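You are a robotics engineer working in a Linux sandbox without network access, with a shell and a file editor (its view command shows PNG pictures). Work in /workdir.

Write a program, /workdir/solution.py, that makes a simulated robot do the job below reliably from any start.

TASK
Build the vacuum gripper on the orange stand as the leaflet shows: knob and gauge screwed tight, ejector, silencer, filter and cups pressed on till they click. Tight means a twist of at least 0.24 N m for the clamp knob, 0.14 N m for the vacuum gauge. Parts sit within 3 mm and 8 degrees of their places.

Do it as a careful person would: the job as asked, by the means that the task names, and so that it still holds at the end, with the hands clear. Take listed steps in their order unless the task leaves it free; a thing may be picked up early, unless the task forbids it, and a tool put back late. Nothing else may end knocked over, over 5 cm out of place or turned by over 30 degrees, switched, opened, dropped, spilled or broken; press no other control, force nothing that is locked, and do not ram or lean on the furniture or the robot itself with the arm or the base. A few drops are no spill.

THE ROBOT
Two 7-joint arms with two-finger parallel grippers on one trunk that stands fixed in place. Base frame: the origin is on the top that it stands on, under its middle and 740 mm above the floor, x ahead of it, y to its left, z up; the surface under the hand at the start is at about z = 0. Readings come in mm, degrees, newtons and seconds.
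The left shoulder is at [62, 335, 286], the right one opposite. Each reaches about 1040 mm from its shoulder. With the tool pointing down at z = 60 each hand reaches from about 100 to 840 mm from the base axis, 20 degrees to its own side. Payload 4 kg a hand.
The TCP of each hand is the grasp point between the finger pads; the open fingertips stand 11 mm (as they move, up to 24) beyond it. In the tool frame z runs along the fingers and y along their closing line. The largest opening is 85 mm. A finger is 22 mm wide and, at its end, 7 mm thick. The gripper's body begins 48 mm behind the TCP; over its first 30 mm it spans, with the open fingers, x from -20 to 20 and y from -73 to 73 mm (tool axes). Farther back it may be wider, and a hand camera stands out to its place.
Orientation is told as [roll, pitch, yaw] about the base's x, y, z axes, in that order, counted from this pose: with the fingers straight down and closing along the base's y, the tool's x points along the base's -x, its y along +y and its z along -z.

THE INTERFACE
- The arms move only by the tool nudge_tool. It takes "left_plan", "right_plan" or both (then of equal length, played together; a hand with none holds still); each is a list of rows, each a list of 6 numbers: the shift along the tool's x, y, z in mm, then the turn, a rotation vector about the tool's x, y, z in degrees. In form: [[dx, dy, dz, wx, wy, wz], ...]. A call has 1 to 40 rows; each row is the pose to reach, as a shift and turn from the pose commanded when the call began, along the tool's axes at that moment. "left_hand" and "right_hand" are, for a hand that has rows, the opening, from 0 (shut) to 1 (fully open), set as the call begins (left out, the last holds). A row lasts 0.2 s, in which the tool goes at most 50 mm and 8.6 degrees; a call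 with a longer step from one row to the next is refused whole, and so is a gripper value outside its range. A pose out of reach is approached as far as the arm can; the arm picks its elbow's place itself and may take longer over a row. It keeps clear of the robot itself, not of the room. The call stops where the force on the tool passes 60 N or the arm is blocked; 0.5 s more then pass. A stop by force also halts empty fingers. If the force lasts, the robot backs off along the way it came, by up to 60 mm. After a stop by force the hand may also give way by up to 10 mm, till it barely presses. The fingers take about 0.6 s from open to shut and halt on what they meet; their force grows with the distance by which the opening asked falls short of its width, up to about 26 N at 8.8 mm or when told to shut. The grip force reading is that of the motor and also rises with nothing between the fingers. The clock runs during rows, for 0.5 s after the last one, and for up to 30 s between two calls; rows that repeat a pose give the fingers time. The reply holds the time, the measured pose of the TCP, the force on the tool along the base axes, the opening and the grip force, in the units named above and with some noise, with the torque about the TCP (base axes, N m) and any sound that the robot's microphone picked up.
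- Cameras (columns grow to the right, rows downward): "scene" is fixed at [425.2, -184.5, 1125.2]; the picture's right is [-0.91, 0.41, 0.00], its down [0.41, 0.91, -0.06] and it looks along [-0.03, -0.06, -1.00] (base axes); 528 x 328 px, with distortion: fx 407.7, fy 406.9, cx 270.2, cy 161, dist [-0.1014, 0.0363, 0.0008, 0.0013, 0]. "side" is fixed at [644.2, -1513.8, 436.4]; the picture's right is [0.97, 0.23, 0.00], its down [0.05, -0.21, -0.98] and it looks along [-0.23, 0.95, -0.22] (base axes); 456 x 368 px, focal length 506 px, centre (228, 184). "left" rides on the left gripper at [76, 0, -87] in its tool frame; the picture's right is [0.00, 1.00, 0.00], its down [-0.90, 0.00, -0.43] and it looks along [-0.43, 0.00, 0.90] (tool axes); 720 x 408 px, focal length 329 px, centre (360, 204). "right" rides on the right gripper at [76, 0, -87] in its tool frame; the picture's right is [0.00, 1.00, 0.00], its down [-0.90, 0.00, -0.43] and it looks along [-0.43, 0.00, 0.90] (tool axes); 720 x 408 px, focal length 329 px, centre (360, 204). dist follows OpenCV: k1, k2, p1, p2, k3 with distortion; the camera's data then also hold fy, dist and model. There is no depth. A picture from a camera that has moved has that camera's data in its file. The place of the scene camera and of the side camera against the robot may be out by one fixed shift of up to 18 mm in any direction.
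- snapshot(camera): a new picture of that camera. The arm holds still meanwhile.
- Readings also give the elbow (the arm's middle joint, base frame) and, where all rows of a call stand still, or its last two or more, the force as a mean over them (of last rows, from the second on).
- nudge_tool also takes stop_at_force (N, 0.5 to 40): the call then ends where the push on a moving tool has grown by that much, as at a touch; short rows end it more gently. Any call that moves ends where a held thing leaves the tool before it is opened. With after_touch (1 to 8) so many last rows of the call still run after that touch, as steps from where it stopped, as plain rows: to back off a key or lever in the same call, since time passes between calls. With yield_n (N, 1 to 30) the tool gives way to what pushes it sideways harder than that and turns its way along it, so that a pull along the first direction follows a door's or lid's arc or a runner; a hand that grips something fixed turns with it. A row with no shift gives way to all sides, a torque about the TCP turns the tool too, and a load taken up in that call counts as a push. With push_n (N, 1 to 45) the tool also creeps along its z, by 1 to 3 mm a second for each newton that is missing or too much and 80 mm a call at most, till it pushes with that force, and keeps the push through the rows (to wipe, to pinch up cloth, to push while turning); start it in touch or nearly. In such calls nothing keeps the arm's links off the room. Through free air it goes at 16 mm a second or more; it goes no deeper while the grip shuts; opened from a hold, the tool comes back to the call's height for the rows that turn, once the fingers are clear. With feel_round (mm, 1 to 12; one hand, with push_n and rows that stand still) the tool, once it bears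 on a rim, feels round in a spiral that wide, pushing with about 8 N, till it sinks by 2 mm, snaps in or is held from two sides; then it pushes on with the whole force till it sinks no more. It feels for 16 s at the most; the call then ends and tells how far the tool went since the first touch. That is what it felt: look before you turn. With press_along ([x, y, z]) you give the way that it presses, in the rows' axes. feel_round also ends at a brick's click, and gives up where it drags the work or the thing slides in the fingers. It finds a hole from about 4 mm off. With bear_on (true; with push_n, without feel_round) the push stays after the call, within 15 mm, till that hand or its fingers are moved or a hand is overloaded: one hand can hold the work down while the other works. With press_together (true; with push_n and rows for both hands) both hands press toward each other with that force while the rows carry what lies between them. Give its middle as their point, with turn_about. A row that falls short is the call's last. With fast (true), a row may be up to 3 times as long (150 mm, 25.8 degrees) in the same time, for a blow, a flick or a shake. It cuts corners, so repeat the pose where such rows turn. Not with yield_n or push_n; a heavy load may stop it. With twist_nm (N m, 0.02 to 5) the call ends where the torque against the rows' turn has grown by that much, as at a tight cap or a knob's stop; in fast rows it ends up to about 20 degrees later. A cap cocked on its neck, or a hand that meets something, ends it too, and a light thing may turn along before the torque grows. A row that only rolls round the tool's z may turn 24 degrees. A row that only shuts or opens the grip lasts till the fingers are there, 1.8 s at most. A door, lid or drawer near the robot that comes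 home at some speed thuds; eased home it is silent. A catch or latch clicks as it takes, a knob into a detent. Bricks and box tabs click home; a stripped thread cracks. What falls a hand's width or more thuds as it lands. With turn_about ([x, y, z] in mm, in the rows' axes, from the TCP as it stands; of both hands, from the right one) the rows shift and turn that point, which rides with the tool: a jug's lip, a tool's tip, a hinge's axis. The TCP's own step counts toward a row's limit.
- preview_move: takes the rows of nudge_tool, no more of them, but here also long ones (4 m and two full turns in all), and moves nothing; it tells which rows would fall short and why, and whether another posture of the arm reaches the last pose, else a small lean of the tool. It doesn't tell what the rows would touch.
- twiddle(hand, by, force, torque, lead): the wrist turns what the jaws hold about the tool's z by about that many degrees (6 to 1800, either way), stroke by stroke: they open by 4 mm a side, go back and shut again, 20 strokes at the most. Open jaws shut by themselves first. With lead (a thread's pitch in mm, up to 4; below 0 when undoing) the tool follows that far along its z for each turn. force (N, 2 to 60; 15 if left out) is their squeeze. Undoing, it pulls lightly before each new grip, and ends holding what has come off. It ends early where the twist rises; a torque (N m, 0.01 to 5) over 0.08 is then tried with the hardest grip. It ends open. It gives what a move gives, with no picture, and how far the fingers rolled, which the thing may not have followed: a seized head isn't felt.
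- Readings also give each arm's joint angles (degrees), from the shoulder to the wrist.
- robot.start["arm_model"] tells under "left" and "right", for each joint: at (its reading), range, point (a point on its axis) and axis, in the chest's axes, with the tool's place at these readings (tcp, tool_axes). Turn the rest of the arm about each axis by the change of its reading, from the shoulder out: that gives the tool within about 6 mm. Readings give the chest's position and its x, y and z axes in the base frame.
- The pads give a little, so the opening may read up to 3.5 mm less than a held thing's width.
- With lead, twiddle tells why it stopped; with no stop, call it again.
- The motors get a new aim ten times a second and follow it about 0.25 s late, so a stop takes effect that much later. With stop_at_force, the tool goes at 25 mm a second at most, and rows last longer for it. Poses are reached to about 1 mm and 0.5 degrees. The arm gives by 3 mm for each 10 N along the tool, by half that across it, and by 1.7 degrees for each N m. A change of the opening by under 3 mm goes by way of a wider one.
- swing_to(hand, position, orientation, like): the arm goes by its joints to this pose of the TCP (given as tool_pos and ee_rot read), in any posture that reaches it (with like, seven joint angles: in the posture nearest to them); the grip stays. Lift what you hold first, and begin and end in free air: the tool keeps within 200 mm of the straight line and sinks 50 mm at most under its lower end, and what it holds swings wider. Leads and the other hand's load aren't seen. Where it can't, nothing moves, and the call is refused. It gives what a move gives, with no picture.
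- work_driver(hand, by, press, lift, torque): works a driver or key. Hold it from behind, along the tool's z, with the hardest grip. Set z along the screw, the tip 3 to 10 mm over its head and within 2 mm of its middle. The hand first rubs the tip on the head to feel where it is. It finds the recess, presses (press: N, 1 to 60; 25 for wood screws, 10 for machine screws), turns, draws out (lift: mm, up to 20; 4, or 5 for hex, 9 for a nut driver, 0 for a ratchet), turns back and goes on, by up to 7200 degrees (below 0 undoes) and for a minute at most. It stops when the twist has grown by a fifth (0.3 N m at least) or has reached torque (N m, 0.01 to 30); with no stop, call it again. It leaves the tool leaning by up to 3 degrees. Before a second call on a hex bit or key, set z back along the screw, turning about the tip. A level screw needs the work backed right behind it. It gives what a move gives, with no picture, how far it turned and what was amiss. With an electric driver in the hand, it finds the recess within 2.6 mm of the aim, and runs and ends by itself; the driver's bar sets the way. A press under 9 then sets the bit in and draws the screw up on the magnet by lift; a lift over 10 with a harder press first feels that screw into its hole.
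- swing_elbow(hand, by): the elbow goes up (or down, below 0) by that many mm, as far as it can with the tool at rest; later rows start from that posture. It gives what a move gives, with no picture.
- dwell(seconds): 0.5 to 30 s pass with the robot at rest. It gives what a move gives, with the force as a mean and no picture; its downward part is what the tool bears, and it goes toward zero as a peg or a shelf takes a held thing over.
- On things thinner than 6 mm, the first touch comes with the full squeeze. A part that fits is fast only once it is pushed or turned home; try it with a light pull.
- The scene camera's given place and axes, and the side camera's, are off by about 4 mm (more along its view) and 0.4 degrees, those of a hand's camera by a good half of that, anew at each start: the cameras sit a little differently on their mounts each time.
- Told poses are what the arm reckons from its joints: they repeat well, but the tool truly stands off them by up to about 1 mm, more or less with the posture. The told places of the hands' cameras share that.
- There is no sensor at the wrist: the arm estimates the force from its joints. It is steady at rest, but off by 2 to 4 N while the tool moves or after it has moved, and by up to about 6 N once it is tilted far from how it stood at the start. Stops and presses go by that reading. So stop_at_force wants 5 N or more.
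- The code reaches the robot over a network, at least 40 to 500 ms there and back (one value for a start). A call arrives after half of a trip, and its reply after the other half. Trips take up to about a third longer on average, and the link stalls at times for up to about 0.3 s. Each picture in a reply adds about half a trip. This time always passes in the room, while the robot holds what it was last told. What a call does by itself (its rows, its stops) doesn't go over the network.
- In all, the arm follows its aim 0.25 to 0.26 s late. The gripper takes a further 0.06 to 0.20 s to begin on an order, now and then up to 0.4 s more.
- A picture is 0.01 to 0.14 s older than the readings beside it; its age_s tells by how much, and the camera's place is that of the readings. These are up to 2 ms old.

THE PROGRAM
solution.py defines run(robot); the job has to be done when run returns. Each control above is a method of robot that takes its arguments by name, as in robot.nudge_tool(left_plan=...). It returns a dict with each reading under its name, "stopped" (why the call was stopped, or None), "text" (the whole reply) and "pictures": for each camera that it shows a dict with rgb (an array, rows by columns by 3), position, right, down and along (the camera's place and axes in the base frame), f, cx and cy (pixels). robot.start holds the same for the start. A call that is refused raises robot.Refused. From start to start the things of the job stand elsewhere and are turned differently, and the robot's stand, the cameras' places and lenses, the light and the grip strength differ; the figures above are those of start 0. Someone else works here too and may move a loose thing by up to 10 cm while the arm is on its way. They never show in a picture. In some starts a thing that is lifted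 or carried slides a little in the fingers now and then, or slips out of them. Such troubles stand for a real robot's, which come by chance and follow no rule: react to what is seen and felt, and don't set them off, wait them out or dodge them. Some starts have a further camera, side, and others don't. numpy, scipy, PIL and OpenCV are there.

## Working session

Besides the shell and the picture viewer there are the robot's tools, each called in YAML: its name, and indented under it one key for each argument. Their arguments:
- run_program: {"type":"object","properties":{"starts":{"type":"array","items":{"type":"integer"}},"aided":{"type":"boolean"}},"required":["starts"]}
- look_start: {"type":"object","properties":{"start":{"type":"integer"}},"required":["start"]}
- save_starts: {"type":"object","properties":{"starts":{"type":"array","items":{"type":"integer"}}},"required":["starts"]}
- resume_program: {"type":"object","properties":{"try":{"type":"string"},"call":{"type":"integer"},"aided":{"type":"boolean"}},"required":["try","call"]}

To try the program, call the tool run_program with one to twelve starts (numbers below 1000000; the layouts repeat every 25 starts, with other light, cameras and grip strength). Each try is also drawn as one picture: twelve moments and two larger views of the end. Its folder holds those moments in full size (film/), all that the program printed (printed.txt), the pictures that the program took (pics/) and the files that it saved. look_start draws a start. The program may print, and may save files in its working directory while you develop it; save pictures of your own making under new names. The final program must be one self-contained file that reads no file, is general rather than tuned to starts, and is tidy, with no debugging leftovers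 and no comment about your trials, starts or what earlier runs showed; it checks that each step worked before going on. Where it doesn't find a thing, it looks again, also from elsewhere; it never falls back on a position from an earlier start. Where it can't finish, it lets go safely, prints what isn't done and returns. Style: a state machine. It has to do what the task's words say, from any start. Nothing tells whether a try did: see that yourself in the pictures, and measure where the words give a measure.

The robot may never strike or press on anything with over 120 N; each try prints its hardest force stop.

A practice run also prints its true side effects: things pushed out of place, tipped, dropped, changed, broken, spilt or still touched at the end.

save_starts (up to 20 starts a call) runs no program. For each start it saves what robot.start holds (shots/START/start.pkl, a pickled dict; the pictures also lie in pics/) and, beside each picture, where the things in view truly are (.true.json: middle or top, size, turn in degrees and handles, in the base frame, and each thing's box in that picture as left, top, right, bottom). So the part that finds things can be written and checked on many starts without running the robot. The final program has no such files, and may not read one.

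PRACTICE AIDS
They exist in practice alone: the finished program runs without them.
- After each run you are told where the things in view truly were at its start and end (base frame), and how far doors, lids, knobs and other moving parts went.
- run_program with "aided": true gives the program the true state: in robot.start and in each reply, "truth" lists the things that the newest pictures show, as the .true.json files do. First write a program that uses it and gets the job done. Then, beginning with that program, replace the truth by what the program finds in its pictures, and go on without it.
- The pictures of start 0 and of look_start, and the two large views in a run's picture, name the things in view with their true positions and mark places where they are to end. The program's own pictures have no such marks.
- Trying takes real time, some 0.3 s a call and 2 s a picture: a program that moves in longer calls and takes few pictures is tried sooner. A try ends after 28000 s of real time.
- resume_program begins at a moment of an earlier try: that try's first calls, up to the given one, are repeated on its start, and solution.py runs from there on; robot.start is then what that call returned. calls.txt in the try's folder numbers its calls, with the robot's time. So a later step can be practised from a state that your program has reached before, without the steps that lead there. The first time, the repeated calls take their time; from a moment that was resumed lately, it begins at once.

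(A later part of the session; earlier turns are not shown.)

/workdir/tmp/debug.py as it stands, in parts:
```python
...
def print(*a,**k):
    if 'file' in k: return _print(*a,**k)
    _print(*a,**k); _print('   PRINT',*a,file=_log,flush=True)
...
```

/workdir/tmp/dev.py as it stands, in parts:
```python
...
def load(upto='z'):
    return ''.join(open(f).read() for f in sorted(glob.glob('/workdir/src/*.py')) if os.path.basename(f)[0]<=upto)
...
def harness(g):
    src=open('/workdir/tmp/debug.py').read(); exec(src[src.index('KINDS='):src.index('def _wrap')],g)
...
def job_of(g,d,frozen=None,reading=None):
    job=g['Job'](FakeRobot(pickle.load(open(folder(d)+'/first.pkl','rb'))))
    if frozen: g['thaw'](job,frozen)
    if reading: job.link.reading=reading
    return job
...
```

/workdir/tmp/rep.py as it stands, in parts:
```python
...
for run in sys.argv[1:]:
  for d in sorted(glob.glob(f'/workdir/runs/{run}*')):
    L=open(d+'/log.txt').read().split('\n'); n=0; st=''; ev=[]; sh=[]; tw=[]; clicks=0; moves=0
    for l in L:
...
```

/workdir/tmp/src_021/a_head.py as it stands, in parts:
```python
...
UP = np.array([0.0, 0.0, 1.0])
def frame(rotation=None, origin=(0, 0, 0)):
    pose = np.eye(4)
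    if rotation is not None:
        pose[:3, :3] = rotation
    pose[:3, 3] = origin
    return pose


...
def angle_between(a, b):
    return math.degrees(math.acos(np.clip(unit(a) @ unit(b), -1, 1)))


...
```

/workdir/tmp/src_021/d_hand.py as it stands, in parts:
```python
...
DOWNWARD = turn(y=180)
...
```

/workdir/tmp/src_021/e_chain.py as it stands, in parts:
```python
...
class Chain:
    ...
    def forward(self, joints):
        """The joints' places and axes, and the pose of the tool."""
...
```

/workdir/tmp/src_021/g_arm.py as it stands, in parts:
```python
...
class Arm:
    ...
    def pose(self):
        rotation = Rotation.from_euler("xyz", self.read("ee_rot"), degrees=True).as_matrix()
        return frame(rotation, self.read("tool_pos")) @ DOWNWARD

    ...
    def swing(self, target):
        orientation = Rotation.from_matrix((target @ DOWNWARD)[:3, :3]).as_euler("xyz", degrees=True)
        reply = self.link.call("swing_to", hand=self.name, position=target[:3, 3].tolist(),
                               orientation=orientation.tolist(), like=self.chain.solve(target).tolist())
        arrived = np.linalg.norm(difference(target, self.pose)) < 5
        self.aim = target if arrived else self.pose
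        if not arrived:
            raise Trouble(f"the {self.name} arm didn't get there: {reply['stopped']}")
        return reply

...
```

```bash
cd /workdir; cat > tmp/t_ref.py <<'E'
from dev import *
import re,ast
exec(load('k')); g=globals(); harness(g); np.set_printoptions(suppress=True,precision=0,linewidth=200)
rows=[]
for run in sys.argv[1:]:
  for d in sorted(glob.glob(f'/workdir/runs/{run}*')):
    job=job_of(g,d); last={}; pose={}; seen=set()
    for l in open(d+'/log.txt'):
        m=re.match(r'\s*(\d+) t=\S+ (\w+) ([lr]) .*?p=\[([^\]]*)\] r=\[([^\]]*)\] .*?w=\S+ (\[([^\]]*)\])?',l); J=None
        if m:
            h=m.group(3); a=job.arms[h=='r']; F=lambda s:np.array(s.split(),float)
            new=frame(Rotation.from_euler('xyz',F(m.group(5)),degrees=True).as_matrix(),F(m.group(4)))@DOWNWARD
            if m.group(2)=='swing' and m.group(7):
                J=F(m.group(7)); ok=True; n=m.group(1); S=last.get(h); last[h]=J
            pose[h]=new
        elif 'REFUSED' in l and 'swing_to' in l:
            k=ast.literal_eval(l[l.index('{'):l.index('}')+1]); h=k['hand'][0]; a=job.arms[h=='r']; J=np.array(k['like']); ok=False; n=l.split()[0]; S=last.get(h)
        if J is not None and S is not None:
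            P=np.linspace(S,J,20); FW=[a.chain.forward(j) for j in P]
            path=np.array([f[2][:3,3] for f in FW]); ch=np.linspace(path[0],path[-1],20)
            stray=np.linalg.norm(path[:,None]-ch,axis=2).min(1).max(); sink=ch[:,2].min()-path[:,2].min()
            lean=max(angle_between(f[2][:3,2],-UP) for f in FW); 
            rows.append((ok,d[-3:],n,h,S,J,stray,sink,lean,min(f[0][5,2] for f in FW),np.abs(S-J).max()))
last=None
for r in rows:
    if not r[0]:
        if last!=(r[1],str(r[4])): print(r[1],r[2],r[3],r[4],r[5],'stray %.0f sink %.0f lean %.0f wristz %.0f'%r[6:10])
        last=(r[1],str(r[4]))
print('accepted with lean>35')
for r in [r for r in rows if r[0] and r[8]>35 and abs(r[4][4]-r[5][4])>45][:14]: print(r[1],r[2],r[3],r[4],r[5],'stray %.0f sink %.0f lean %.0f wristz %.0f'%r[6:10])
E
OMP_NUM_THREADS=1 python3 tmp/t_ref.py 020 021 | tr -d '.' | sed 's/  */ /g'
```

```text
301 162 l [-65 -6 4 80 0 106 -0] [ -7 24 0 113 1 43 -55] stray 98 sink 0 lean 1 wristz 439
313 335 l [ 1 36 -0 121 -16 61 -10] [-29 44 0 111 -30 71 164] stray 8 sink 0 lean 50 wristz 302
324 106 l [ 71 34 0 100 -32 39 -35] [75 67 0 38 29 85 69] stray 34 sink 17 lean 30 wristz 370
405 527 r [ 5 41 -0 92 -38 71 -44] [-25 43 -0 116 -65 56 155] stray 9 sink 0 lean 50 wristz 301
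407 369 l [ 70 37 1 123 -85 -44 26] [ 37 21 0 126 -49 15 -52] stray 17 sink 11 lean 50 wristz 326
408 89 l [ 76 33 -1 101 -30 46 -50] [84 43 0 92 18 71 26] stray 36 sink 10 lean 30 wristz 372
409 90 l [74 72 -0 34 42 67 94] [66 64 0 34 13 68 27] stray 7 sink 0 lean 40 wristz 329
409 92 l [67 49 1 67 15 51 22] [ 51 64 0 51 -40 40 -114] stray 33 sink 8 lean 40 wristz 339
410 449 l [ 3 28 1 105 -1 47 5] [-70 -6 0 80 0 106 0] stray 120 sink 0 lean 0 wristz 443
410 519 l [ 77 20 0 124 31 25 39] [ 46 35 0 137 60 -46 -8] stray 38 sink 22 lean 50 wristz 317
410 521 l [ 81 12 1 139 40 21 27] [ 46 35 0 137 60 -46 -8] stray 24 sink 20 lean 50 wristz 317
410 525 l [ 54 12 -0 139 40 21 26] [ 46 35 0 137 60 -46 -8] stray 38 sink 20 lean 50 wristz 317
412 487 l [ 7 37 -0 118 -68 43 -38] [ 9 43 0 115 -43 64 161] stray 14 sink 3 lean 50 wristz 301
accepted with lean>35
302 128 r [-32 36 -0 120 -31 59 -19] [ -9 31 0 122 45 57 -105] stray 81 sink 11 lean 41 wristz 339
302 138 r [ 2 38 0 126 89 48 -158] [-68 -6 2 80 0 106 -0] stray 147 sink 0 lean 55 wristz 315
302 233 r [-25 39 2 100 14 76 -72] [ 2 39 0 125 89 48 -159] stray 77 sink 0 lean 51 wristz 311
302 242 r [ 2 39 0 125 89 48 -159] [ -29 36 -0 99 0 45 -107] stray 75 sink 17 lean 50 wristz 311
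302 432 l [ 56 34 0 106 -25 65 -77] [ 96 48 2 93 44 74 -144] stray 68 sink 31 lean 51 wristz 323
313 269 r [ 88 40 -0 110 80 34 51] [ 77 40 1 87 25 54 103] stray 18 sink 0 lean 40 wristz 336
313 314 r [ 58 29 -1 127 -26 60 -17] [ 80 29 -3 102 27 64 45] stray 43 sink 9 lean 40 wristz 367
313 325 r [92 45 -2 96 64 44 59] [ 49 -6 -1 80 0 106 0] stray 128 sink 0 lean 41 wristz 339
324 311 r [ -6 -10 -2 132 -0 59 -19] [-41 41 -2 137 91 -49 -3] stray 169 sink 10 lean 50 wristz 290
324 320 r [-41 41 -2 137 91 -49 -3] [-10 15 1 134 15 14 -45] stray 77 sink 14 lean 50 wristz 290
324 465 r [ 75 11 -4 103 1 66 -35] [ 55 45 -1 98 -72 31 -65] stray 85 sink 0 lean 39 wristz 333
405 539 r [-17 28 1 124 -40 55 129] [15 31 -1 98 6 54 55] stray 22 sink 13 lean 36 wristz 380
405 571 r [-24 44 -2 108 -62 57 147] [ 8 36 1 98 -1 45 83] stray 53 sink 20 lean 50 wristz 311
407 361 l [ 30 27 -2 107 -33 25 61] [ 70 37 1 123 -85 -44 26] stray 75 sink 4 lean 50 wristz 326
```

```bash
cd /workdir && ls && wc -l src/*.py && cat tmp/mk.sh && cat tmp/debug.py && diff -r src tmp/src_021 && echo same
```

```text
pics
runs
shots
solution.py
src
start0
tmp
    93 src/a_head.py
   194 src/b_shapes.py
   124 src/c_kit.py
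    57 src/d_hand.py
    51 src/e_chain.py
   209 src/f_sight.py
   187 src/g_arm.py
   200 src/h_find.py
   162 src/i_world.py
   288 src/j_plan.py
   485 src/k_job.py
  2050 total
#!/bin/bash
# mk.sh [extra python lines]
cd /workdir; cat src/*.py tmp/debug.py > solution.py; for l in "$@"; do echo "$l" >> solution.py; done
cd tmp && python3 -c "import sys; sys.path.insert(0,'..'); import solution" && echo built


# ======== development harness
import pickle,time,os,sys,traceback
np.set_printoptions(suppress=True,precision=1,linewidth=200)
DBG=dict(n=0,pics=0,job=None,state=None,t0=time.time())
_log=open('log.txt','w')
def dlog(*a): print(*a,file=_log,flush=True)
def _extra(r):
    keys=('clock','left_','right_','chest')
    return ' | '.join(l for l in r['text'].split('\n') if l and not l.startswith(keys) and 'joints allow' not in l)[:260]
_call=Link.call
def call(self,control,**k):
    t=time.time(); DBG['n']+=1
    try: r=_call(self,control,**k)
    except Trouble as e: dlog(DBG['n'],control,k,'REFUSED',e); raise
    h=k.get('hand') or ('left' if 'left_plan' in k else 'right'); G=lambda w:np.array(r[f'{h}_{w}'])
    o={a:(round(b,2) if isinstance(b,float) else b) for a,b in k.items() if a not in('hand','position','orientation','like','press_along') and not a.endswith('plan')}
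    dlog(f"{DBG['n']:4d} t={r['clock']:.0f}/{time.time()-t:.1f} {control[:5]} {h[0]} {o or ''} p={G('tool_pos')} r={G('ee_rot')} F={G('force')} w={G('width')}",(G('joint angles').round() if control=='swing_to' else ''),_extra(r))
    return r
Link.call=call
def picture(self):
    r=self.link.robot.snapshot(camera=self.name); DBG['n']+=1; DBG['pics']+=1; job=DBG['job']
    e=dict(hand=self.name,pic=r['pictures'][self.name],reading={k:v for k,v in self.link.reading.items() if k not in('pictures','arm_model')},truth=r.get('truth'),state=DBG['state'],n=DBG['n'],job=freeze(job))
    pickle.dump(e,open(f"p{DBG['pics']:03d}.pkl",'wb')); dlog(f"{DBG['n']:4d} picture {DBG['pics']} {self.name} {DBG['state']}"); DBG['truth']=r.get('truth')
    return e['pic']
Arm.picture=picture
KINDS={k.name:k for k in list(globals().values()) if isinstance(k,Kind)}
def freeze(job):
    T=lambda t:(t.kind.name,t.pose,t.quality); w=job.world; p=job.plan
    return dict(done=w.done,furniture=[T(t) for t in w.furniture],loose=[T(t) for t in w.loose],leaflet=w.leaflet,frame=w.frame_pose,inland=np.minimum(w.inland_map,255).astype(np.uint8),
      arms=[(a.aim,a.lens,a.table_colour) for a in job.arms],hold=job.hold,on_pin=job.on_pin,felt=job.felt_home,lead=job.lead,
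      plan=p and dict(arm=p.arm.name,part=T(p.part),start=p.start,hold=p.hold,back=p.back,width=p.width,opening=p.opening,tilt=p.tilt,goal=p.goal,step=p.step and LEAFLET.index(p.step)))
def thaw(job,f):
    T=lambda t:Thing.at(KINDS[t[0]],t[1],t[2]); w=job.world
    w.done=f['done']; w.furniture=[T(t) for t in f['furniture']]; w.loose=[T(t) for t in f['loose']]; w.stand=w.furniture[0] if w.furniture else None
    w.leaflet=f['leaflet']; w.frame_pose=f['frame']; w.inland_map=f['inland'].astype(float)
    if w.leaflet is not None: w.room+=leaflet_bodies(w.leaflet); job.planner.choose_parking()
    for a,s in zip(job.arms,f['arms']): a.aim,a.lens,a.table_colour=s
    p=f['plan']; job.hold=f['hold'] if 'hold' in f else (p['hold'] if f['holding'] else None); job.on_pin=f.get('on_pin'); job.felt_home=f.get('felt',False); job.lead=f.get('lead')
    if p:
        part=next((t for t in w.loose if t.kind.name==p['part'][0] and np.allclose(t.pose,p['part'][1])),None) or T(p['part'])
        job.plan=Plan(job.arms[p['arm']=='right'],part,p['start'],p['hold'],p.get('back',UP),p.get('width',part.kind.width),p['opening'],p['tilt'],9,0,p['goal'],None if p['step'] is None else LEAFLET[p['step']])
def say(t): return f"{t.kind.name.split()[-1]}{t.middle.round().astype(int)}"+(f"t{tilt_of(t.pose):.0f}" if tilt_of(t.pose)>3 else '')+f"q{t.quality:.2f}"
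def _wrap(name):
    f=getattr(Job,name)
    def g(self):
        DBG['job']=self; DBG['state']=name; t=time.process_time(); n=DBG['n']
        if name!='survey': pickle.dump(dict(job=freeze(self),state=name),open(f's{n:04d}_{name}.pkl','wb'))
        dlog(f"== {name} (step {self.world.done}, call {n}, real {time.time()-DBG['t0']:.0f})")
        if DBG.get('stop') and DBG['stop'](self,name): return State.FINISH
        try: r=f(self)
        except Trouble as e: dlog('   TROUBLE',e); raise
        p=self.plan
        if name=='choose' and p: dlog(f"   plan {p.arm.name} {say(p.part)} slant {180-tilt_of(p.hold):.0f} open {p.opening} gap {p.gap:.0f}{'' if p.back[2]>.99 else ' aslant'} ->",'step' if p.step else p.goal[:3,3],f'cpu {time.process_time()-t:.1f}')
        if name in('survey','search'): dlog('   ',' '.join(say(t) for t in self.world.furniture+self.world.loose),f'cpu {time.process_time()-t:.1f}')
        if name=='align': dlog('   hold',difference(p.hold,self.hold),'seat',self.world.seat(p.step)[:3,3],round(heading(self.world.seat(p.step)[:,0]),1))
        if name=='insert': dlog(f'   height {self.on_pin} clicked {self.link.clicked}')
        return r
    setattr(Job,name,g)
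for _s in State:
    if _s is not State.FINISH: _wrap(_s.name.lower())
_measure=World.measure
def measure(self,view,step):
    r=_measure(self,view,step); dlog(f'   measure {step.kind.name} share {r[0]:.2f} height {r[1]:.1f}'); return r
World.measure=measure
_mh=Job.measure_hold
def mh(self,view):
    _mh(self,view); d=difference(self.plan.hold,self.hold)
    if np.linalg.norm(d)>2.5: dlog('   SLID',self.plan.part.kind.name,d)
Job.measure_hold=mh
_print=print
def print(*a,**k):
    if 'file' in k: return _print(*a,**k)
    _print(*a,**k); _print('   PRINT',*a,file=_log,flush=True)
RESUME=None
def run(robot):
    if RESUME:
        folder,name=RESUME; first=pickle.load(open(f'/workdir/runs/{folder}/first.pkl','rb')); now=robot.start
        class R:
            start={**first,**{k:v for k,v in now.items() if k!='pictures'}}
            def __getattr__(s,k): return getattr(robot,k)
        pickle.dump(first,open('first.pkl','wb'))
        job=Job(R()); s=pickle.load(open(f'/workdir/runs/{folder}/{name}.pkl','rb')); thaw(job,s['job']); DBG['n']=int(name[1:5])
        job.survey=lambda:State[s['state'].upper()]
    else:
        pickle.dump(robot.start,open('first.pkl','wb')); job=Job(robot)
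    DBG['job']=job
    try: job.run()
    except Exception: dlog(traceback.format_exc()); raise
same
```

```bash
cd /workdir && cat src/a_head.py src/b_shapes.py src/c_kit.py src/d_hand.py src/e_chain.py
```

```text
"""Builds the vacuum gripper on the orange stand, in the order of the leaflet.

Lengths are in mm, angles in degrees, forces in N. Poses are 4 x 4 matrices.
"""
import heapq
import itertools
import math
import re
from collections import Counter, namedtuple
from dataclasses import dataclass, replace
from enum import Enum, auto
from functools import cache, cached_property

import cv2
import numpy as np
from scipy.spatial.transform import Rotation

# ---------------------------------------------------------------- geometry

UP = np.array([0.0, 0.0, 1.0])


def frame(rotation=None, origin=(0, 0, 0)):
    pose = np.eye(4)
    if rotation is not None:
        pose[:3, :3] = rotation
    pose[:3, 3] = origin
    return pose


def shift(x=0.0, y=0.0, z=0.0):
    return frame(None, (x, y, z))


def turn(x=0.0, y=0.0, z=0.0):
    """The turn by a rotation vector."""
    return frame(cv2.Rodrigues(np.radians(np.array([x, y, z], float)))[0])


def along(origin, direction):
    """A pose at the origin whose z has been tipped into the direction by the shortest way."""
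    axis = np.cross(UP, direction)
    axis = unit(axis) if np.linalg.norm(axis) > 1e-6 else np.array([1.0, 0.0, 0.0])
    return shift(*origin) @ turn(*axis * angle_between(UP, direction))


def lifted(pose, height):
    return shift(z=height) @ pose


def inverse(pose):
    return frame(pose[:3, :3].T, -pose[:3, :3].T @ pose[:3, 3])


def carry(pose, points):
    return np.asarray(points, float) @ pose[:3, :3].T + pose[:3, 3]


def unit(vectors):
    return vectors / np.maximum(np.linalg.norm(vectors, axis=-1, keepdims=True), 1e-9)


def wrap(angle):
    return (angle + 180.0) % 360.0 - 180.0


def heading(vector):
    return math.degrees(math.atan2(vector[1], vector[0]))


def angle_between(a, b):
    return math.degrees(math.acos(np.clip(unit(a) @ unit(b), -1, 1)))


def difference(start, end):
    """Shift and rotation vector that lead from one pose to another, in the first one's axes."""
    step = inverse(start) @ end
    return np.r_[step[:3, 3], Rotation.from_matrix(step[:3, :3]).as_rotvec(degrees=True)]


def apart(a, b):
    """Distance between two points, seen from above."""
    return math.hypot(a[0] - b[0], a[1] - b[1])


def tilt_of(pose):
    return angle_between(pose[:3, 2], UP)


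def grid(*axes):
    return np.stack(np.meshgrid(*axes, indexing="ij"), -1).reshape(-1, len(axes))


# ---------------------------------------------------------------- shapes

TABLE, WOOD, ORANGE, RED, BLUE, GREEN, BRASS, BLACK, WHITE, SHINY = range(10)

# A round solid has the radius a at z0 and b at z1; a box has the half sizes a and b.
# edges names those that show in a picture: b(ottom), t(op), s(ides).
Solid = namedtuple("Solid", "round x y z0 z1 a b paint edges")


def drum(z0, z1, radius, paint, top=None, x=0.0, y=0.0, edges="bts"):
    return Solid(True, x, y, z0, z1, radius, radius if top is None else top, paint, edges)


def box(z0, z1, half_x, half_y, paint, x=0.0, y=0.0, edges="bts"):
    return Solid(False, x, y, z0, z1, half_x, half_y, paint, edges)


def hole(z, radius, x=0.0, y=0.0):
    return drum(z - 0.05, z + 0.05, radius, BLACK, x=x, y=y, edges="t")


def pin(z0, z1, radius, paint, x=0.0, y=0.0):
    return [drum(z0, z1 - 1, radius, paint, x=x, y=y, edges="bs"),
            drum(z1 - 1, z1, radius, paint, radius - 1, x, y, "t")]


def line(start, end, count=None):
    """Points along a line, each followed by the line's direction."""
    start, end = np.array(start, float), np.array(end, float)
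    count = count or int(np.clip(np.linalg.norm(end - start) / 2, 3, 30))
    part = (np.arange(count)[:, None] + 0.5) / count
    return np.c_[start + part * (end - start), np.tile(unit(end - start), (count, 1))]


def slab(origin, rays, low, high):
    first, second = (low - origin) / rays, (high - origin) / rays
    return np.minimum(first, second), np.maximum(first, second)


class Shape:
    """A rigid thing, made of boxes and round solids that stand along its z."""

    def __init__(self, solids, lines=()):
        self.solids = solids
        self.lines = list(lines)
        self.height = max(s.z1 for s in solids)
        spans = np.array([(max(s.a, s.b),) * 2 if s.round else (s.a, s.b) for s in solids])
        places = np.array([(s.x, s.y) for s in solids])
        low = np.r_[(places - spans).min(0), min(s.z0 for s in solids)]
        high = np.r_[(places + spans).max(0), self.height]
        self.middle, self.half = (low + high) / 2, (high - low) / 2
        self.reach = float(np.linalg.norm(self.half))

    @cached_property
    def fixed_edges(self):
        found = list(self.lines)
        for s in self.solids:
            corners = [(s.x + i * s.a, s.y + j * s.b) for i, j in ((1, 1), (-1, 1), (-1, -1), (1, -1))]
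            for name, z, radius in (("b", s.z0, s.a), ("t", s.z1, s.b)):
                if name in s.edges and s.round:
                    angles = np.linspace(0, 2 * np.pi, int(np.clip(4 * radius, 16, 80)), endpoint=False)
                    cos, sin = np.cos(angles), np.sin(angles)
                    found.append(np.c_[s.x + radius * cos, s.y + radius * sin, z + 0 * cos, -sin, cos, 0 * cos])
                elif name in s.edges:
                    found += [line((*corners[i - 1], z), (*corners[i], z)) for i in range(4)]
            if "s" in s.edges and not s.round:
                found += [line((*corner, s.z0), (*corner, s.z1)) for corner in corners]
        return found

    def depth_along(self, direction):
        """How far the shape reaches from its origin in that direction."""
        x, y, z = direction
        return max(s.x * x + s.y * y + height * z + (radius * math.hypot(x, y) if s.round else s.a * abs(x) + s.b * abs(y))
                   for s in self.solids for height, radius in ((s.z0, s.a), (s.z1, s.b)))

    @cached_property
    def balls(self):
        """Balls (x, y, z, radius) that about fill the shape."""
        def spaced(low, high, radius):
            count = max(1, math.ceil((high - low) / radius) - 1)
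            return np.linspace(low + radius, high - radius, count)

        found = []
        for s in self.solids:
            half_x, half_y = (max(s.a, s.b),) * 2 if s.round else (s.a, s.b)
            radius = min(half_x, half_y, (s.z1 - s.z0) / 2)
            if radius > 1:
                places = grid(spaced(-half_x, half_x, radius), spaced(-half_y, half_y, radius),
                              spaced(s.z0, s.z1, radius))
                if s.round:
                    out = np.linalg.norm(places[:, :2], axis=1, keepdims=True)
                    places[:, :2] *= np.minimum(1, (half_x - radius) / np.maximum(out, 1e-6))
                found.append(np.c_[places + (s.x, s.y, 0), np.full(len(places), radius)])
        return np.vstack(found)

    def edges(self, eye):
        """Edge points and their directions, with the round solids' outlines as the eye sees them."""
        found = list(self.fixed_edges)
        for s in self.solids:
            offset = complex(eye[0] - s.x, eye[1] - s.y)
            radius = s.a + (s.b - s.a) * (eye[2] - s.z0) / (s.z1 - s.z0)
            if s.round and "s" in s.edges and abs(radius) < abs(offset):
                for side in (1, -1):
                    angle = np.angle(offset) + side * math.acos(radius / abs(offset))
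                    cos, sin = math.cos(angle), math.sin(angle)
                    found.append(line((s.x + s.a * cos, s.y + s.a * sin, s.z0),
                                      (s.x + s.b * cos, s.y + s.b * sin, s.z1)))
        return np.vstack(found)

    def cast(self, eye, rays):
        """How far each ray gets before it meets the shape, and the paint that it meets."""
        depth, paint = np.full(len(rays), np.inf), np.full(len(rays), TABLE)
        dx, dy, dz = np.where(np.abs(rays) < 1e-9, 1e-9, rays).T
        for s in self.solids:
            x, y = eye[0] - s.x, eye[1] - s.y
            near, far = slab(eye[2], dz, s.z0, s.z1)
            if s.round:
                slope = (s.b - s.a) / (s.z1 - s.z0)
                radius, growth = s.a + slope * (eye[2] - s.z0), slope * dz
                a = dx * dx + dy * dy - growth * growth + 1e-12
                b = x * dx + y * dy - radius * growth
                c = x * x + y * y - radius * radius
                square = b * b - a * c
                flank = (-b - np.sqrt(np.abs(square))) / a
                on_cap = (a * near + 2 * b) * near + c < 0
                near = np.where(on_cap, near, np.where((square > 0) & (flank > near), flank, np.inf))
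            else:
                for origin, along, half in ((x, dx, s.a), (y, dy, s.b)):
                    low, high = slab(origin, along, -half, half)
                    near, far = np.maximum(near, low), np.minimum(far, high)
            hit = (near < far) & (near > 0) & (near < depth)
            depth[hit], paint[hit] = near[hit], s.paint
        return depth, paint

    def distance(self, points):
        """Distance of each point from the shape, below zero inside it."""
        best = np.full(len(points), np.inf)
        for s in self.solids:
            x, y = points[:, 0] - s.x, points[:, 1] - s.y
            over = np.maximum(s.z0 - points[:, 2], points[:, 2] - s.z1)
            if s.round:
                gaps = np.array([np.hypot(x, y) - np.interp(points[:, 2], (s.z0, s.z1), (s.a, s.b)), over])
            else:
                gaps = np.array([np.abs(x) - s.a, np.abs(y) - s.b, over])
            best = np.minimum(best, np.linalg.norm(np.maximum(gaps, 0), axis=0) + np.minimum(gaps.max(0), 0))
        return best


@dataclass(eq=False)
class Body:
    """A shape at a pose."""
    shape: Shape
    pose: np.ndarray

    @property
    def middle(self):
        return carry(self.pose, self.shape.middle)

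    def cast(self, eye, rays):
        return self.shape.cast(carry(inverse(self.pose), eye), rays @ self.pose[:3, :3])

    def distance(self, points):
        return self.shape.distance(carry(inverse(self.pose), points))

    def balls(self):
        return carry_balls(self.pose, self.shape.balls)


def carry_balls(pose, balls):
    return np.c_[carry(pose, balls[:, :3]), balls[:, 3]]


def clearance(balls, bodies, enough=30.0):
    """The narrowest gap between the balls and the bodies, as far as it is less than enough."""
    for body in bodies:
        near = balls[np.linalg.norm(balls[:, :3] - body.middle, axis=1) - balls[:, 3] < body.shape.reach + enough]
        if len(near):
            enough = min(enough, float((body.distance(near[:, :3]) - near[:, 3]).min()))
    return enough


def cast_all(bodies, eye, rays):
    """How far each ray gets before it meets one of the bodies, and the paint that it meets."""
    depth, paint = np.full(len(rays), np.inf), np.full(len(rays), TABLE)
    for body in bodies:
        offset = body.middle - eye
        near = np.flatnonzero(offset @ offset - np.maximum(rays @ offset, 0) ** 2 < body.shape.reach ** 2)
        if len(near):
            far, colour = body.cast(eye, rays[near])
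            first = far < depth[near]
            depth[near[first]], paint[near[first]] = far[first], colour[first]
    return depth, paint


# ---------------------------------------------------------------- the kit

Grip = namedtuple("Grip", "width low high")   # a stretch of a part that the fingers can shut on


@dataclass(frozen=True, eq=False)
class Kind:
    """A sort of thing on the table: how it looks and how it is taken. Heights count from its bottom."""
    name: str
    shape: Shape
    marks: tuple           # paints that give it away, each with a height and a radius
    sides: int = 0         # how many turns leave its outline as it is; 0 if it is round
    keys: int = 0          # how many of its last solids tell those sides apart
    grips: tuple = ()      # the widest first; furniture has none
    tip: float = 0.0       # height of the fingertips in a straight grasp
    tilts: tuple = (0,)    # how it may come to rest

    @property
    def width(self):
        return self.grips[0].width


STEMS = [(i * 88.0, j * 48.0) for i in (1, -1) for j in (1, -1)]
GAUGE_AT, EJECTOR_AT, FILTER_AT, PIN_AT = 58.0, -46.0, -88.0, -19.0
LEANING, LYING, INVERTED = 20, 90, 180


def tray_shape(half_width, rows):
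    pegs = [drum(9, 17, 2.4, WOOD, x=x, y=y, edges="") for x in (-78, -26, 26, 78) for y in rows]
    return Shape([box(0, 9, 99.5, half_width, WOOD, edges="t"), *pegs])


STAND = Kind("stand", Shape(
    [box(0, 8, 49.8, 49.8, ORANGE), drum(8, 28, 34, ORANGE, edges="b"), drum(28, 40, 31.4, SHINY),
     *pin(40, 81, 4, SHINY), *pin(40, 61, 3, SHINY, y=PIN_AT)]), ((ORANGE, 8, 50),), sides=4, keys=2)
WIDE_TRAY = Kind("wide tray", tray_shape(47.5, (-26, 26)), ((WOOD, 9, 55),), sides=2)
NARROW_TRAY = Kind("narrow tray", tray_shape(21.5, (0,)), ((WOOD, 9, 25),), sides=2)
REST = Kind("washer rest", Shape(
    [box(0, 4, 24.8, 19.8, WOOD, edges="t"), drum(4, 13, 7, WOOD, edges="")]), ((WOOD, 4, 24),), sides=2)

PLATE = Kind("adapter plate", Shape(
    [box(0, 12, 27, 27, BLUE), hole(12, 4.6), hole(12, 3.6, y=PIN_AT)]),
    ((BLUE, 12, 27),), sides=4, keys=1, grips=(Grip(54, 0, 12),), tip=2)
FRAME = Kind("gripper frame", Shape(
    [box(0, 12, 74.8, 26, WHITE, edges="t"), box(0, 12, 12.8, 60.6, WHITE, x=87.6, edges="t"),
     box(0, 12, 12.8, 60.6, WHITE, x=-87.6, edges="t"), *(s for x, y in STEMS for s in pin(12, 58, 4, SHINY, x, y)),
     hole(12, 4.6), hole(12, 3.6, y=PIN_AT), *pin(12, 20.7, 4.9, BRASS, x=GAUGE_AT),
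     *pin(12, 21, 4.9, BRASS, x=EJECTOR_AT), *pin(12, 21, 2.9, BRASS, x=FILTER_AT)]),
    ((WHITE, 12, 30),), sides=2, keys=7, grips=(Grip(52, 0, 12),), tip=1.5)
WASHER = Kind("washer", Shape(
    [drum(0, 4, 11.9, WHITE), hole(4, 4.6), hole(0, 4.6)]),
    ((WHITE, 17, 12), (WHITE, 4, 12)), grips=(Grip(24, 0, 4),), tip=0.6)
KNOB = Kind("clamp knob", Shape(
    [drum(0, 5, 12, BLACK), drum(5, 16, 15.8, BLACK), hole(16, 4.6), hole(0, 4.6)]),
    ((BLACK, 12, 16),), grips=(Grip(32, 5, 16),), tip=5, tilts=(0, LYING, INVERTED))
GAUGE = Kind("vacuum gauge", Shape(
    [drum(0, 10.7, 9.6, BRASS), drum(10.7, 25.7, 16.4, SHINY), drum(25.7, 27, 16.4, WHITE, 15, edges="t"),
     hole(0, 5.3)]),
    ((WHITE, 27, 15), (BRASS, 22, 9)), grips=(Grip(33, 11, 25.5),), tip=11, tilts=(0, 58, LYING, INVERTED))
EJECTOR = Kind("ejector", Shape(
    [drum(0, 25, 10.9, BRASS), *pin(25, 34, 3.2, BRASS), hole(0, 5.3)]),
    ((BRASS, 18, 12),), grips=(Grip(22, 0, 25),), tip=6, tilts=(0, LEANING, LYING))
SILENCER = Kind("silencer", Shape(
    [drum(0, 22, 8, WHITE), drum(22, 24, 8, WHITE, 6, edges="t"), hole(0, 3.6)]),
    ((WHITE, 21, 8),), grips=(Grip(16, 0, 22),), tip=5, tilts=(0, LYING, INVERTED))
FILTER = Kind("air filter", Shape(
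    [drum(0, 10.3, 10.4, BLACK), drum(10.3, 28.7, 10.4, GREEN, edges="ts"),
     drum(28.7, 32, 10.4, GREEN, 7.5, edges="t")]),
    ((GREEN, 20, 11),), grips=(Grip(21, 0, 28.5),), tip=10, tilts=(0, LEANING, LYING, INVERTED))
SLEEVE = Kind("stem sleeve", Shape(
    [drum(0, 36, 8.9, BLACK), hole(36, 4.6), hole(0, 4.6)]),
    ((BLACK, 18, 11),), grips=(Grip(18, 0, 36),), tip=16, tilts=(0, LEANING, LYING))
CUP = Kind("suction cup", Shape(
    [drum(0, 11, 8.9, BRASS, edges="bs"), drum(11, 15.8, 9, RED, 13.9, edges="t"),
     drum(15.8, 19.5, 13.9, RED, 9, edges=""), drum(19.5, 27, 9, RED, 16.1, edges="t"), hole(0, 4.4)]),
    ((RED, 22, 15),), grips=(Grip(32, 22, 27), Grip(18, 0, 11)), tip=8, tilts=(0, LEANING, 75, INVERTED))


class Joint(Enum):
    LAID = auto()
    SCREWED = auto()
    PRESSED = auto()


@dataclass(frozen=True, eq=False)
class Step:
    """One step of the leaflet. Its place is told in the axes of the stand or of the frame."""
    kind: Kind
    base: Kind
    place: tuple        # of the part's bottom, once it is home
    top: float          # height of the pin that it goes over
    joint: Joint = Joint.LAID
    twist: float = 0.0  # N m to tighten it with

    @property
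    def entry(self):
        """How high over its seat the part meets its pin."""
        return self.top - self.place[2]


LEAFLET = [
    Step(PLATE, STAND, (0, 0, 40), 81),
    Step(FRAME, STAND, (0, 0, 52), 81),
    Step(WASHER, STAND, (0, 0, 64), 81),
    Step(KNOB, STAND, (0, 0, 68), 81, Joint.SCREWED, 0.33),
    Step(GAUGE, FRAME, (GAUGE_AT, 0, 12), 21, Joint.SCREWED, 0.2),
    Step(EJECTOR, FRAME, (EJECTOR_AT, 0, 12), 21, Joint.PRESSED),
    Step(SILENCER, FRAME, (EJECTOR_AT, 0, 38), 46, Joint.PRESSED),
    Step(FILTER, FRAME, (FILTER_AT, 0, 12), 21, Joint.PRESSED),
    *(Step(SLEEVE, FRAME, (x, y, 12), 58) for x, y in STEMS),
    *(Step(CUP, FRAME, (x, y, 48), 58, Joint.PRESSED) for x, y in STEMS)]


@dataclass(eq=False)
class Thing(Body):
    """A body that is known for what it is."""
    kind: Kind = None
    quality: float = 1.0

    @classmethod
    def at(cls, kind, pose, quality=1.0):
        return cls(kind.shape, pose, kind, quality)


# ---------------------------------------------------------------- the hand, in tool axes

FULL_OPENING = 85.0
LENS = shift(75.7, 0, -87.6) @ turn(y=-25.48) @ turn(z=90)
DOWNWARD = turn(y=180)


def tip_length(opening):
    """How far the fingertips stand beyond the TCP; the fingers swing on links."""
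    return math.sqrt(56.21 ** 2 - (opening / 2 - 5.87) ** 2) - 31.93


def pad_shape(opening):
    """The two pads, with those of their edges that show in the hand's picture."""
    tip, gap = tip_length(opening), opening / 2
    solids, lines = [], []
    for side in (1, -1):
        solids.append(box(tip - 35, tip - 2, 9, 2, SHINY, y=side * (gap + 3.5), edges=""))
        for start, end, count in (((5, 0.33, 0), (-6, 0.33, 0), 12),
                                  ((-11.1, 0.33, -6), (-11.1, 0.33, -35), 20),
                                  ((10.3, 1.5, -2.3), (10.3, 6, -2.3), 12),
                                  ((11.1, 6.9, -6), (11.1, 6.9, -35), 16),
                                  ((11.1, 1.76, -6), (11.1, 1.76, -35), 16),
                                  ((11.1, 3, -37.5), (11.1, 6.3, -37.5), 10)):
            lines.append(line(*[(x, side * (gap + y), tip + z) for x, y, z in (start, end)], count))
    return Shape(solids, lines)


def finger_shape(opening):
    """What the fingers and their links hide from the hand's camera."""
    tip, gap = tip_length(opening), opening / 2
    solids = [box(-90, tip - 55, 24, 72, SHINY)]
    for side in (1, -1):
        solids += [box(tip - 38, tip + 0.5, 11.7, 3.8, SHINY, y=side * (gap + 3.5)),
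                   box(tip - 42, tip - 9, 9, 4, SHINY, y=side * (gap + 10)),
                   box(tip - 62, tip - 36, 16, 16, SHINY, y=side * (gap + 17))]
    return Shape(solids)


@cache
def hand_balls(opening):
    """Balls (x, y, z, radius) that fill the hand: fingers, links, body, camera and wrist."""
    tip, gap = tip_length(opening), opening / 2
    balls = [(0, 0, z, 46) for z in (-125, -165, -205, -245)]
    balls += [(82, 0, -100, 27), (52, 0, -112, 22), (-50, 0, -110, 26), (58, 0, -172, 30)]
    for side in (1, -1):
        balls += [(x, side * (gap + 3.7), tip - z, 3.7) for x in (-7.3, 0, 7.3) for z in (3.7, 10, 17, 24, 31)]
        balls += [(x, side * (gap + 7.5), tip - z, 6) for x in (-4, 4) for z in (15, 24, 33)]
        balls += [(x, side * (gap + 10), tip - 47, 10) for x in (-10, 10)]
        balls += [(0, side * (gap + 19), tip - 50, 14), (0, side * (0.6 * gap + 31), tip / 2 - 62, 16),
                  (0, side * (0.2 * gap + 48), -80, 16), (0, side * 20, -70, 22), (0, side * 22, -95, 30)]
    return np.array(balls, float)


WHOLE_HAND = Shape([drum(-310, -95, 52, SHINY), box(-100, 25, 26, 75, SHINY), box(-200, -70, 55, 32, SHINY, x=58)])


# ---------------------------------------------------------------- kinematics


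class Chain:
    """The joints of one arm. Its postures keep the elbow above the line from shoulder to wrist."""

    def __init__(self, model, chest):
        self.limits = np.array(model["range"], float)
        self.points = carry(chest, model["point"])
        self.axes = unit(np.array(model["axis"], float) @ chest[:3, :3].T)
        self.tool = chest @ frame(np.array(model["tool_axes"], float).T, model["tcp"])
        self.points, self.axes, self.tool = self.forward(-np.array(model["at"], float))
        self.signs = np.sign(self.axes.sum(1))
        self.shoulder = np.r_[self.points[0, :2], self.points[1, 2]]
        self.sideways = self.points[5, 1] - self.shoulder[1]
        self.upper, self.fore, self.hand = np.diff([*self.points[[1, 3, 5], 2], self.tool[2, 3]])

    def forward(self, joints):
        """The joints' places and axes, and the pose of the tool."""
        moved, points, axes = np.eye(4), [], []
        for point, axis, angle in zip(self.points, self.axes, joints):
            points.append(carry(moved, point))
            axes.append(moved[:3, :3] @ axis)
            rotation = turn(*axis * angle)[:3, :3]
            moved = moved @ frame(rotation, point - rotation @ point)
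        return np.array(points), np.array(axes), moved @ self.tool

    def solve(self, pose):
        """Joint angles for a pose of the tool, or None where it is out of reach."""
        x, y, height = carry(pose, (0, 0, -self.hand)) - self.shoulder
        out = math.sqrt(max(x * x + y * y - self.sideways ** 2, 0))
        cosine = (out ** 2 + height ** 2 - self.upper ** 2 - self.fore ** 2) / (2 * self.upper * self.fore)
        if abs(cosine) >= 1:
            return None
        bend = math.acos(cosine)
        bearing = math.degrees(math.atan2(y, x) - math.atan2(self.sideways, out))
        lift = math.atan2(out, height) - math.atan2(self.fore * math.sin(bend), self.upper + self.fore * cosine)
        lift, bend = math.degrees(lift), math.degrees(bend)
        rest = (turn(z=bearing) @ turn(y=lift + bend))[:3, :3].T @ pose[:3, :3] @ self.tool[:3, :3].T
        twist = (heading(rest[:, 2]) + 90) % 180 - 90
        rest = turn(z=-twist)[:3, :3] @ rest
        nod, roll = heading((rest[2, 2], rest[0, 2])), heading((rest[1, 1], rest[1, 0]))
        return self.signs * wrap(np.array([bearing, lift, 0, bend, twist, nod, roll]))

    def slack(self, joints):
        """How far the tightest joint is from its limit."""
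        if joints is None:
            return -math.inf
        return float(np.minimum(joints - self.limits[:, 0], self.limits[:, 1] - joints).min())
```

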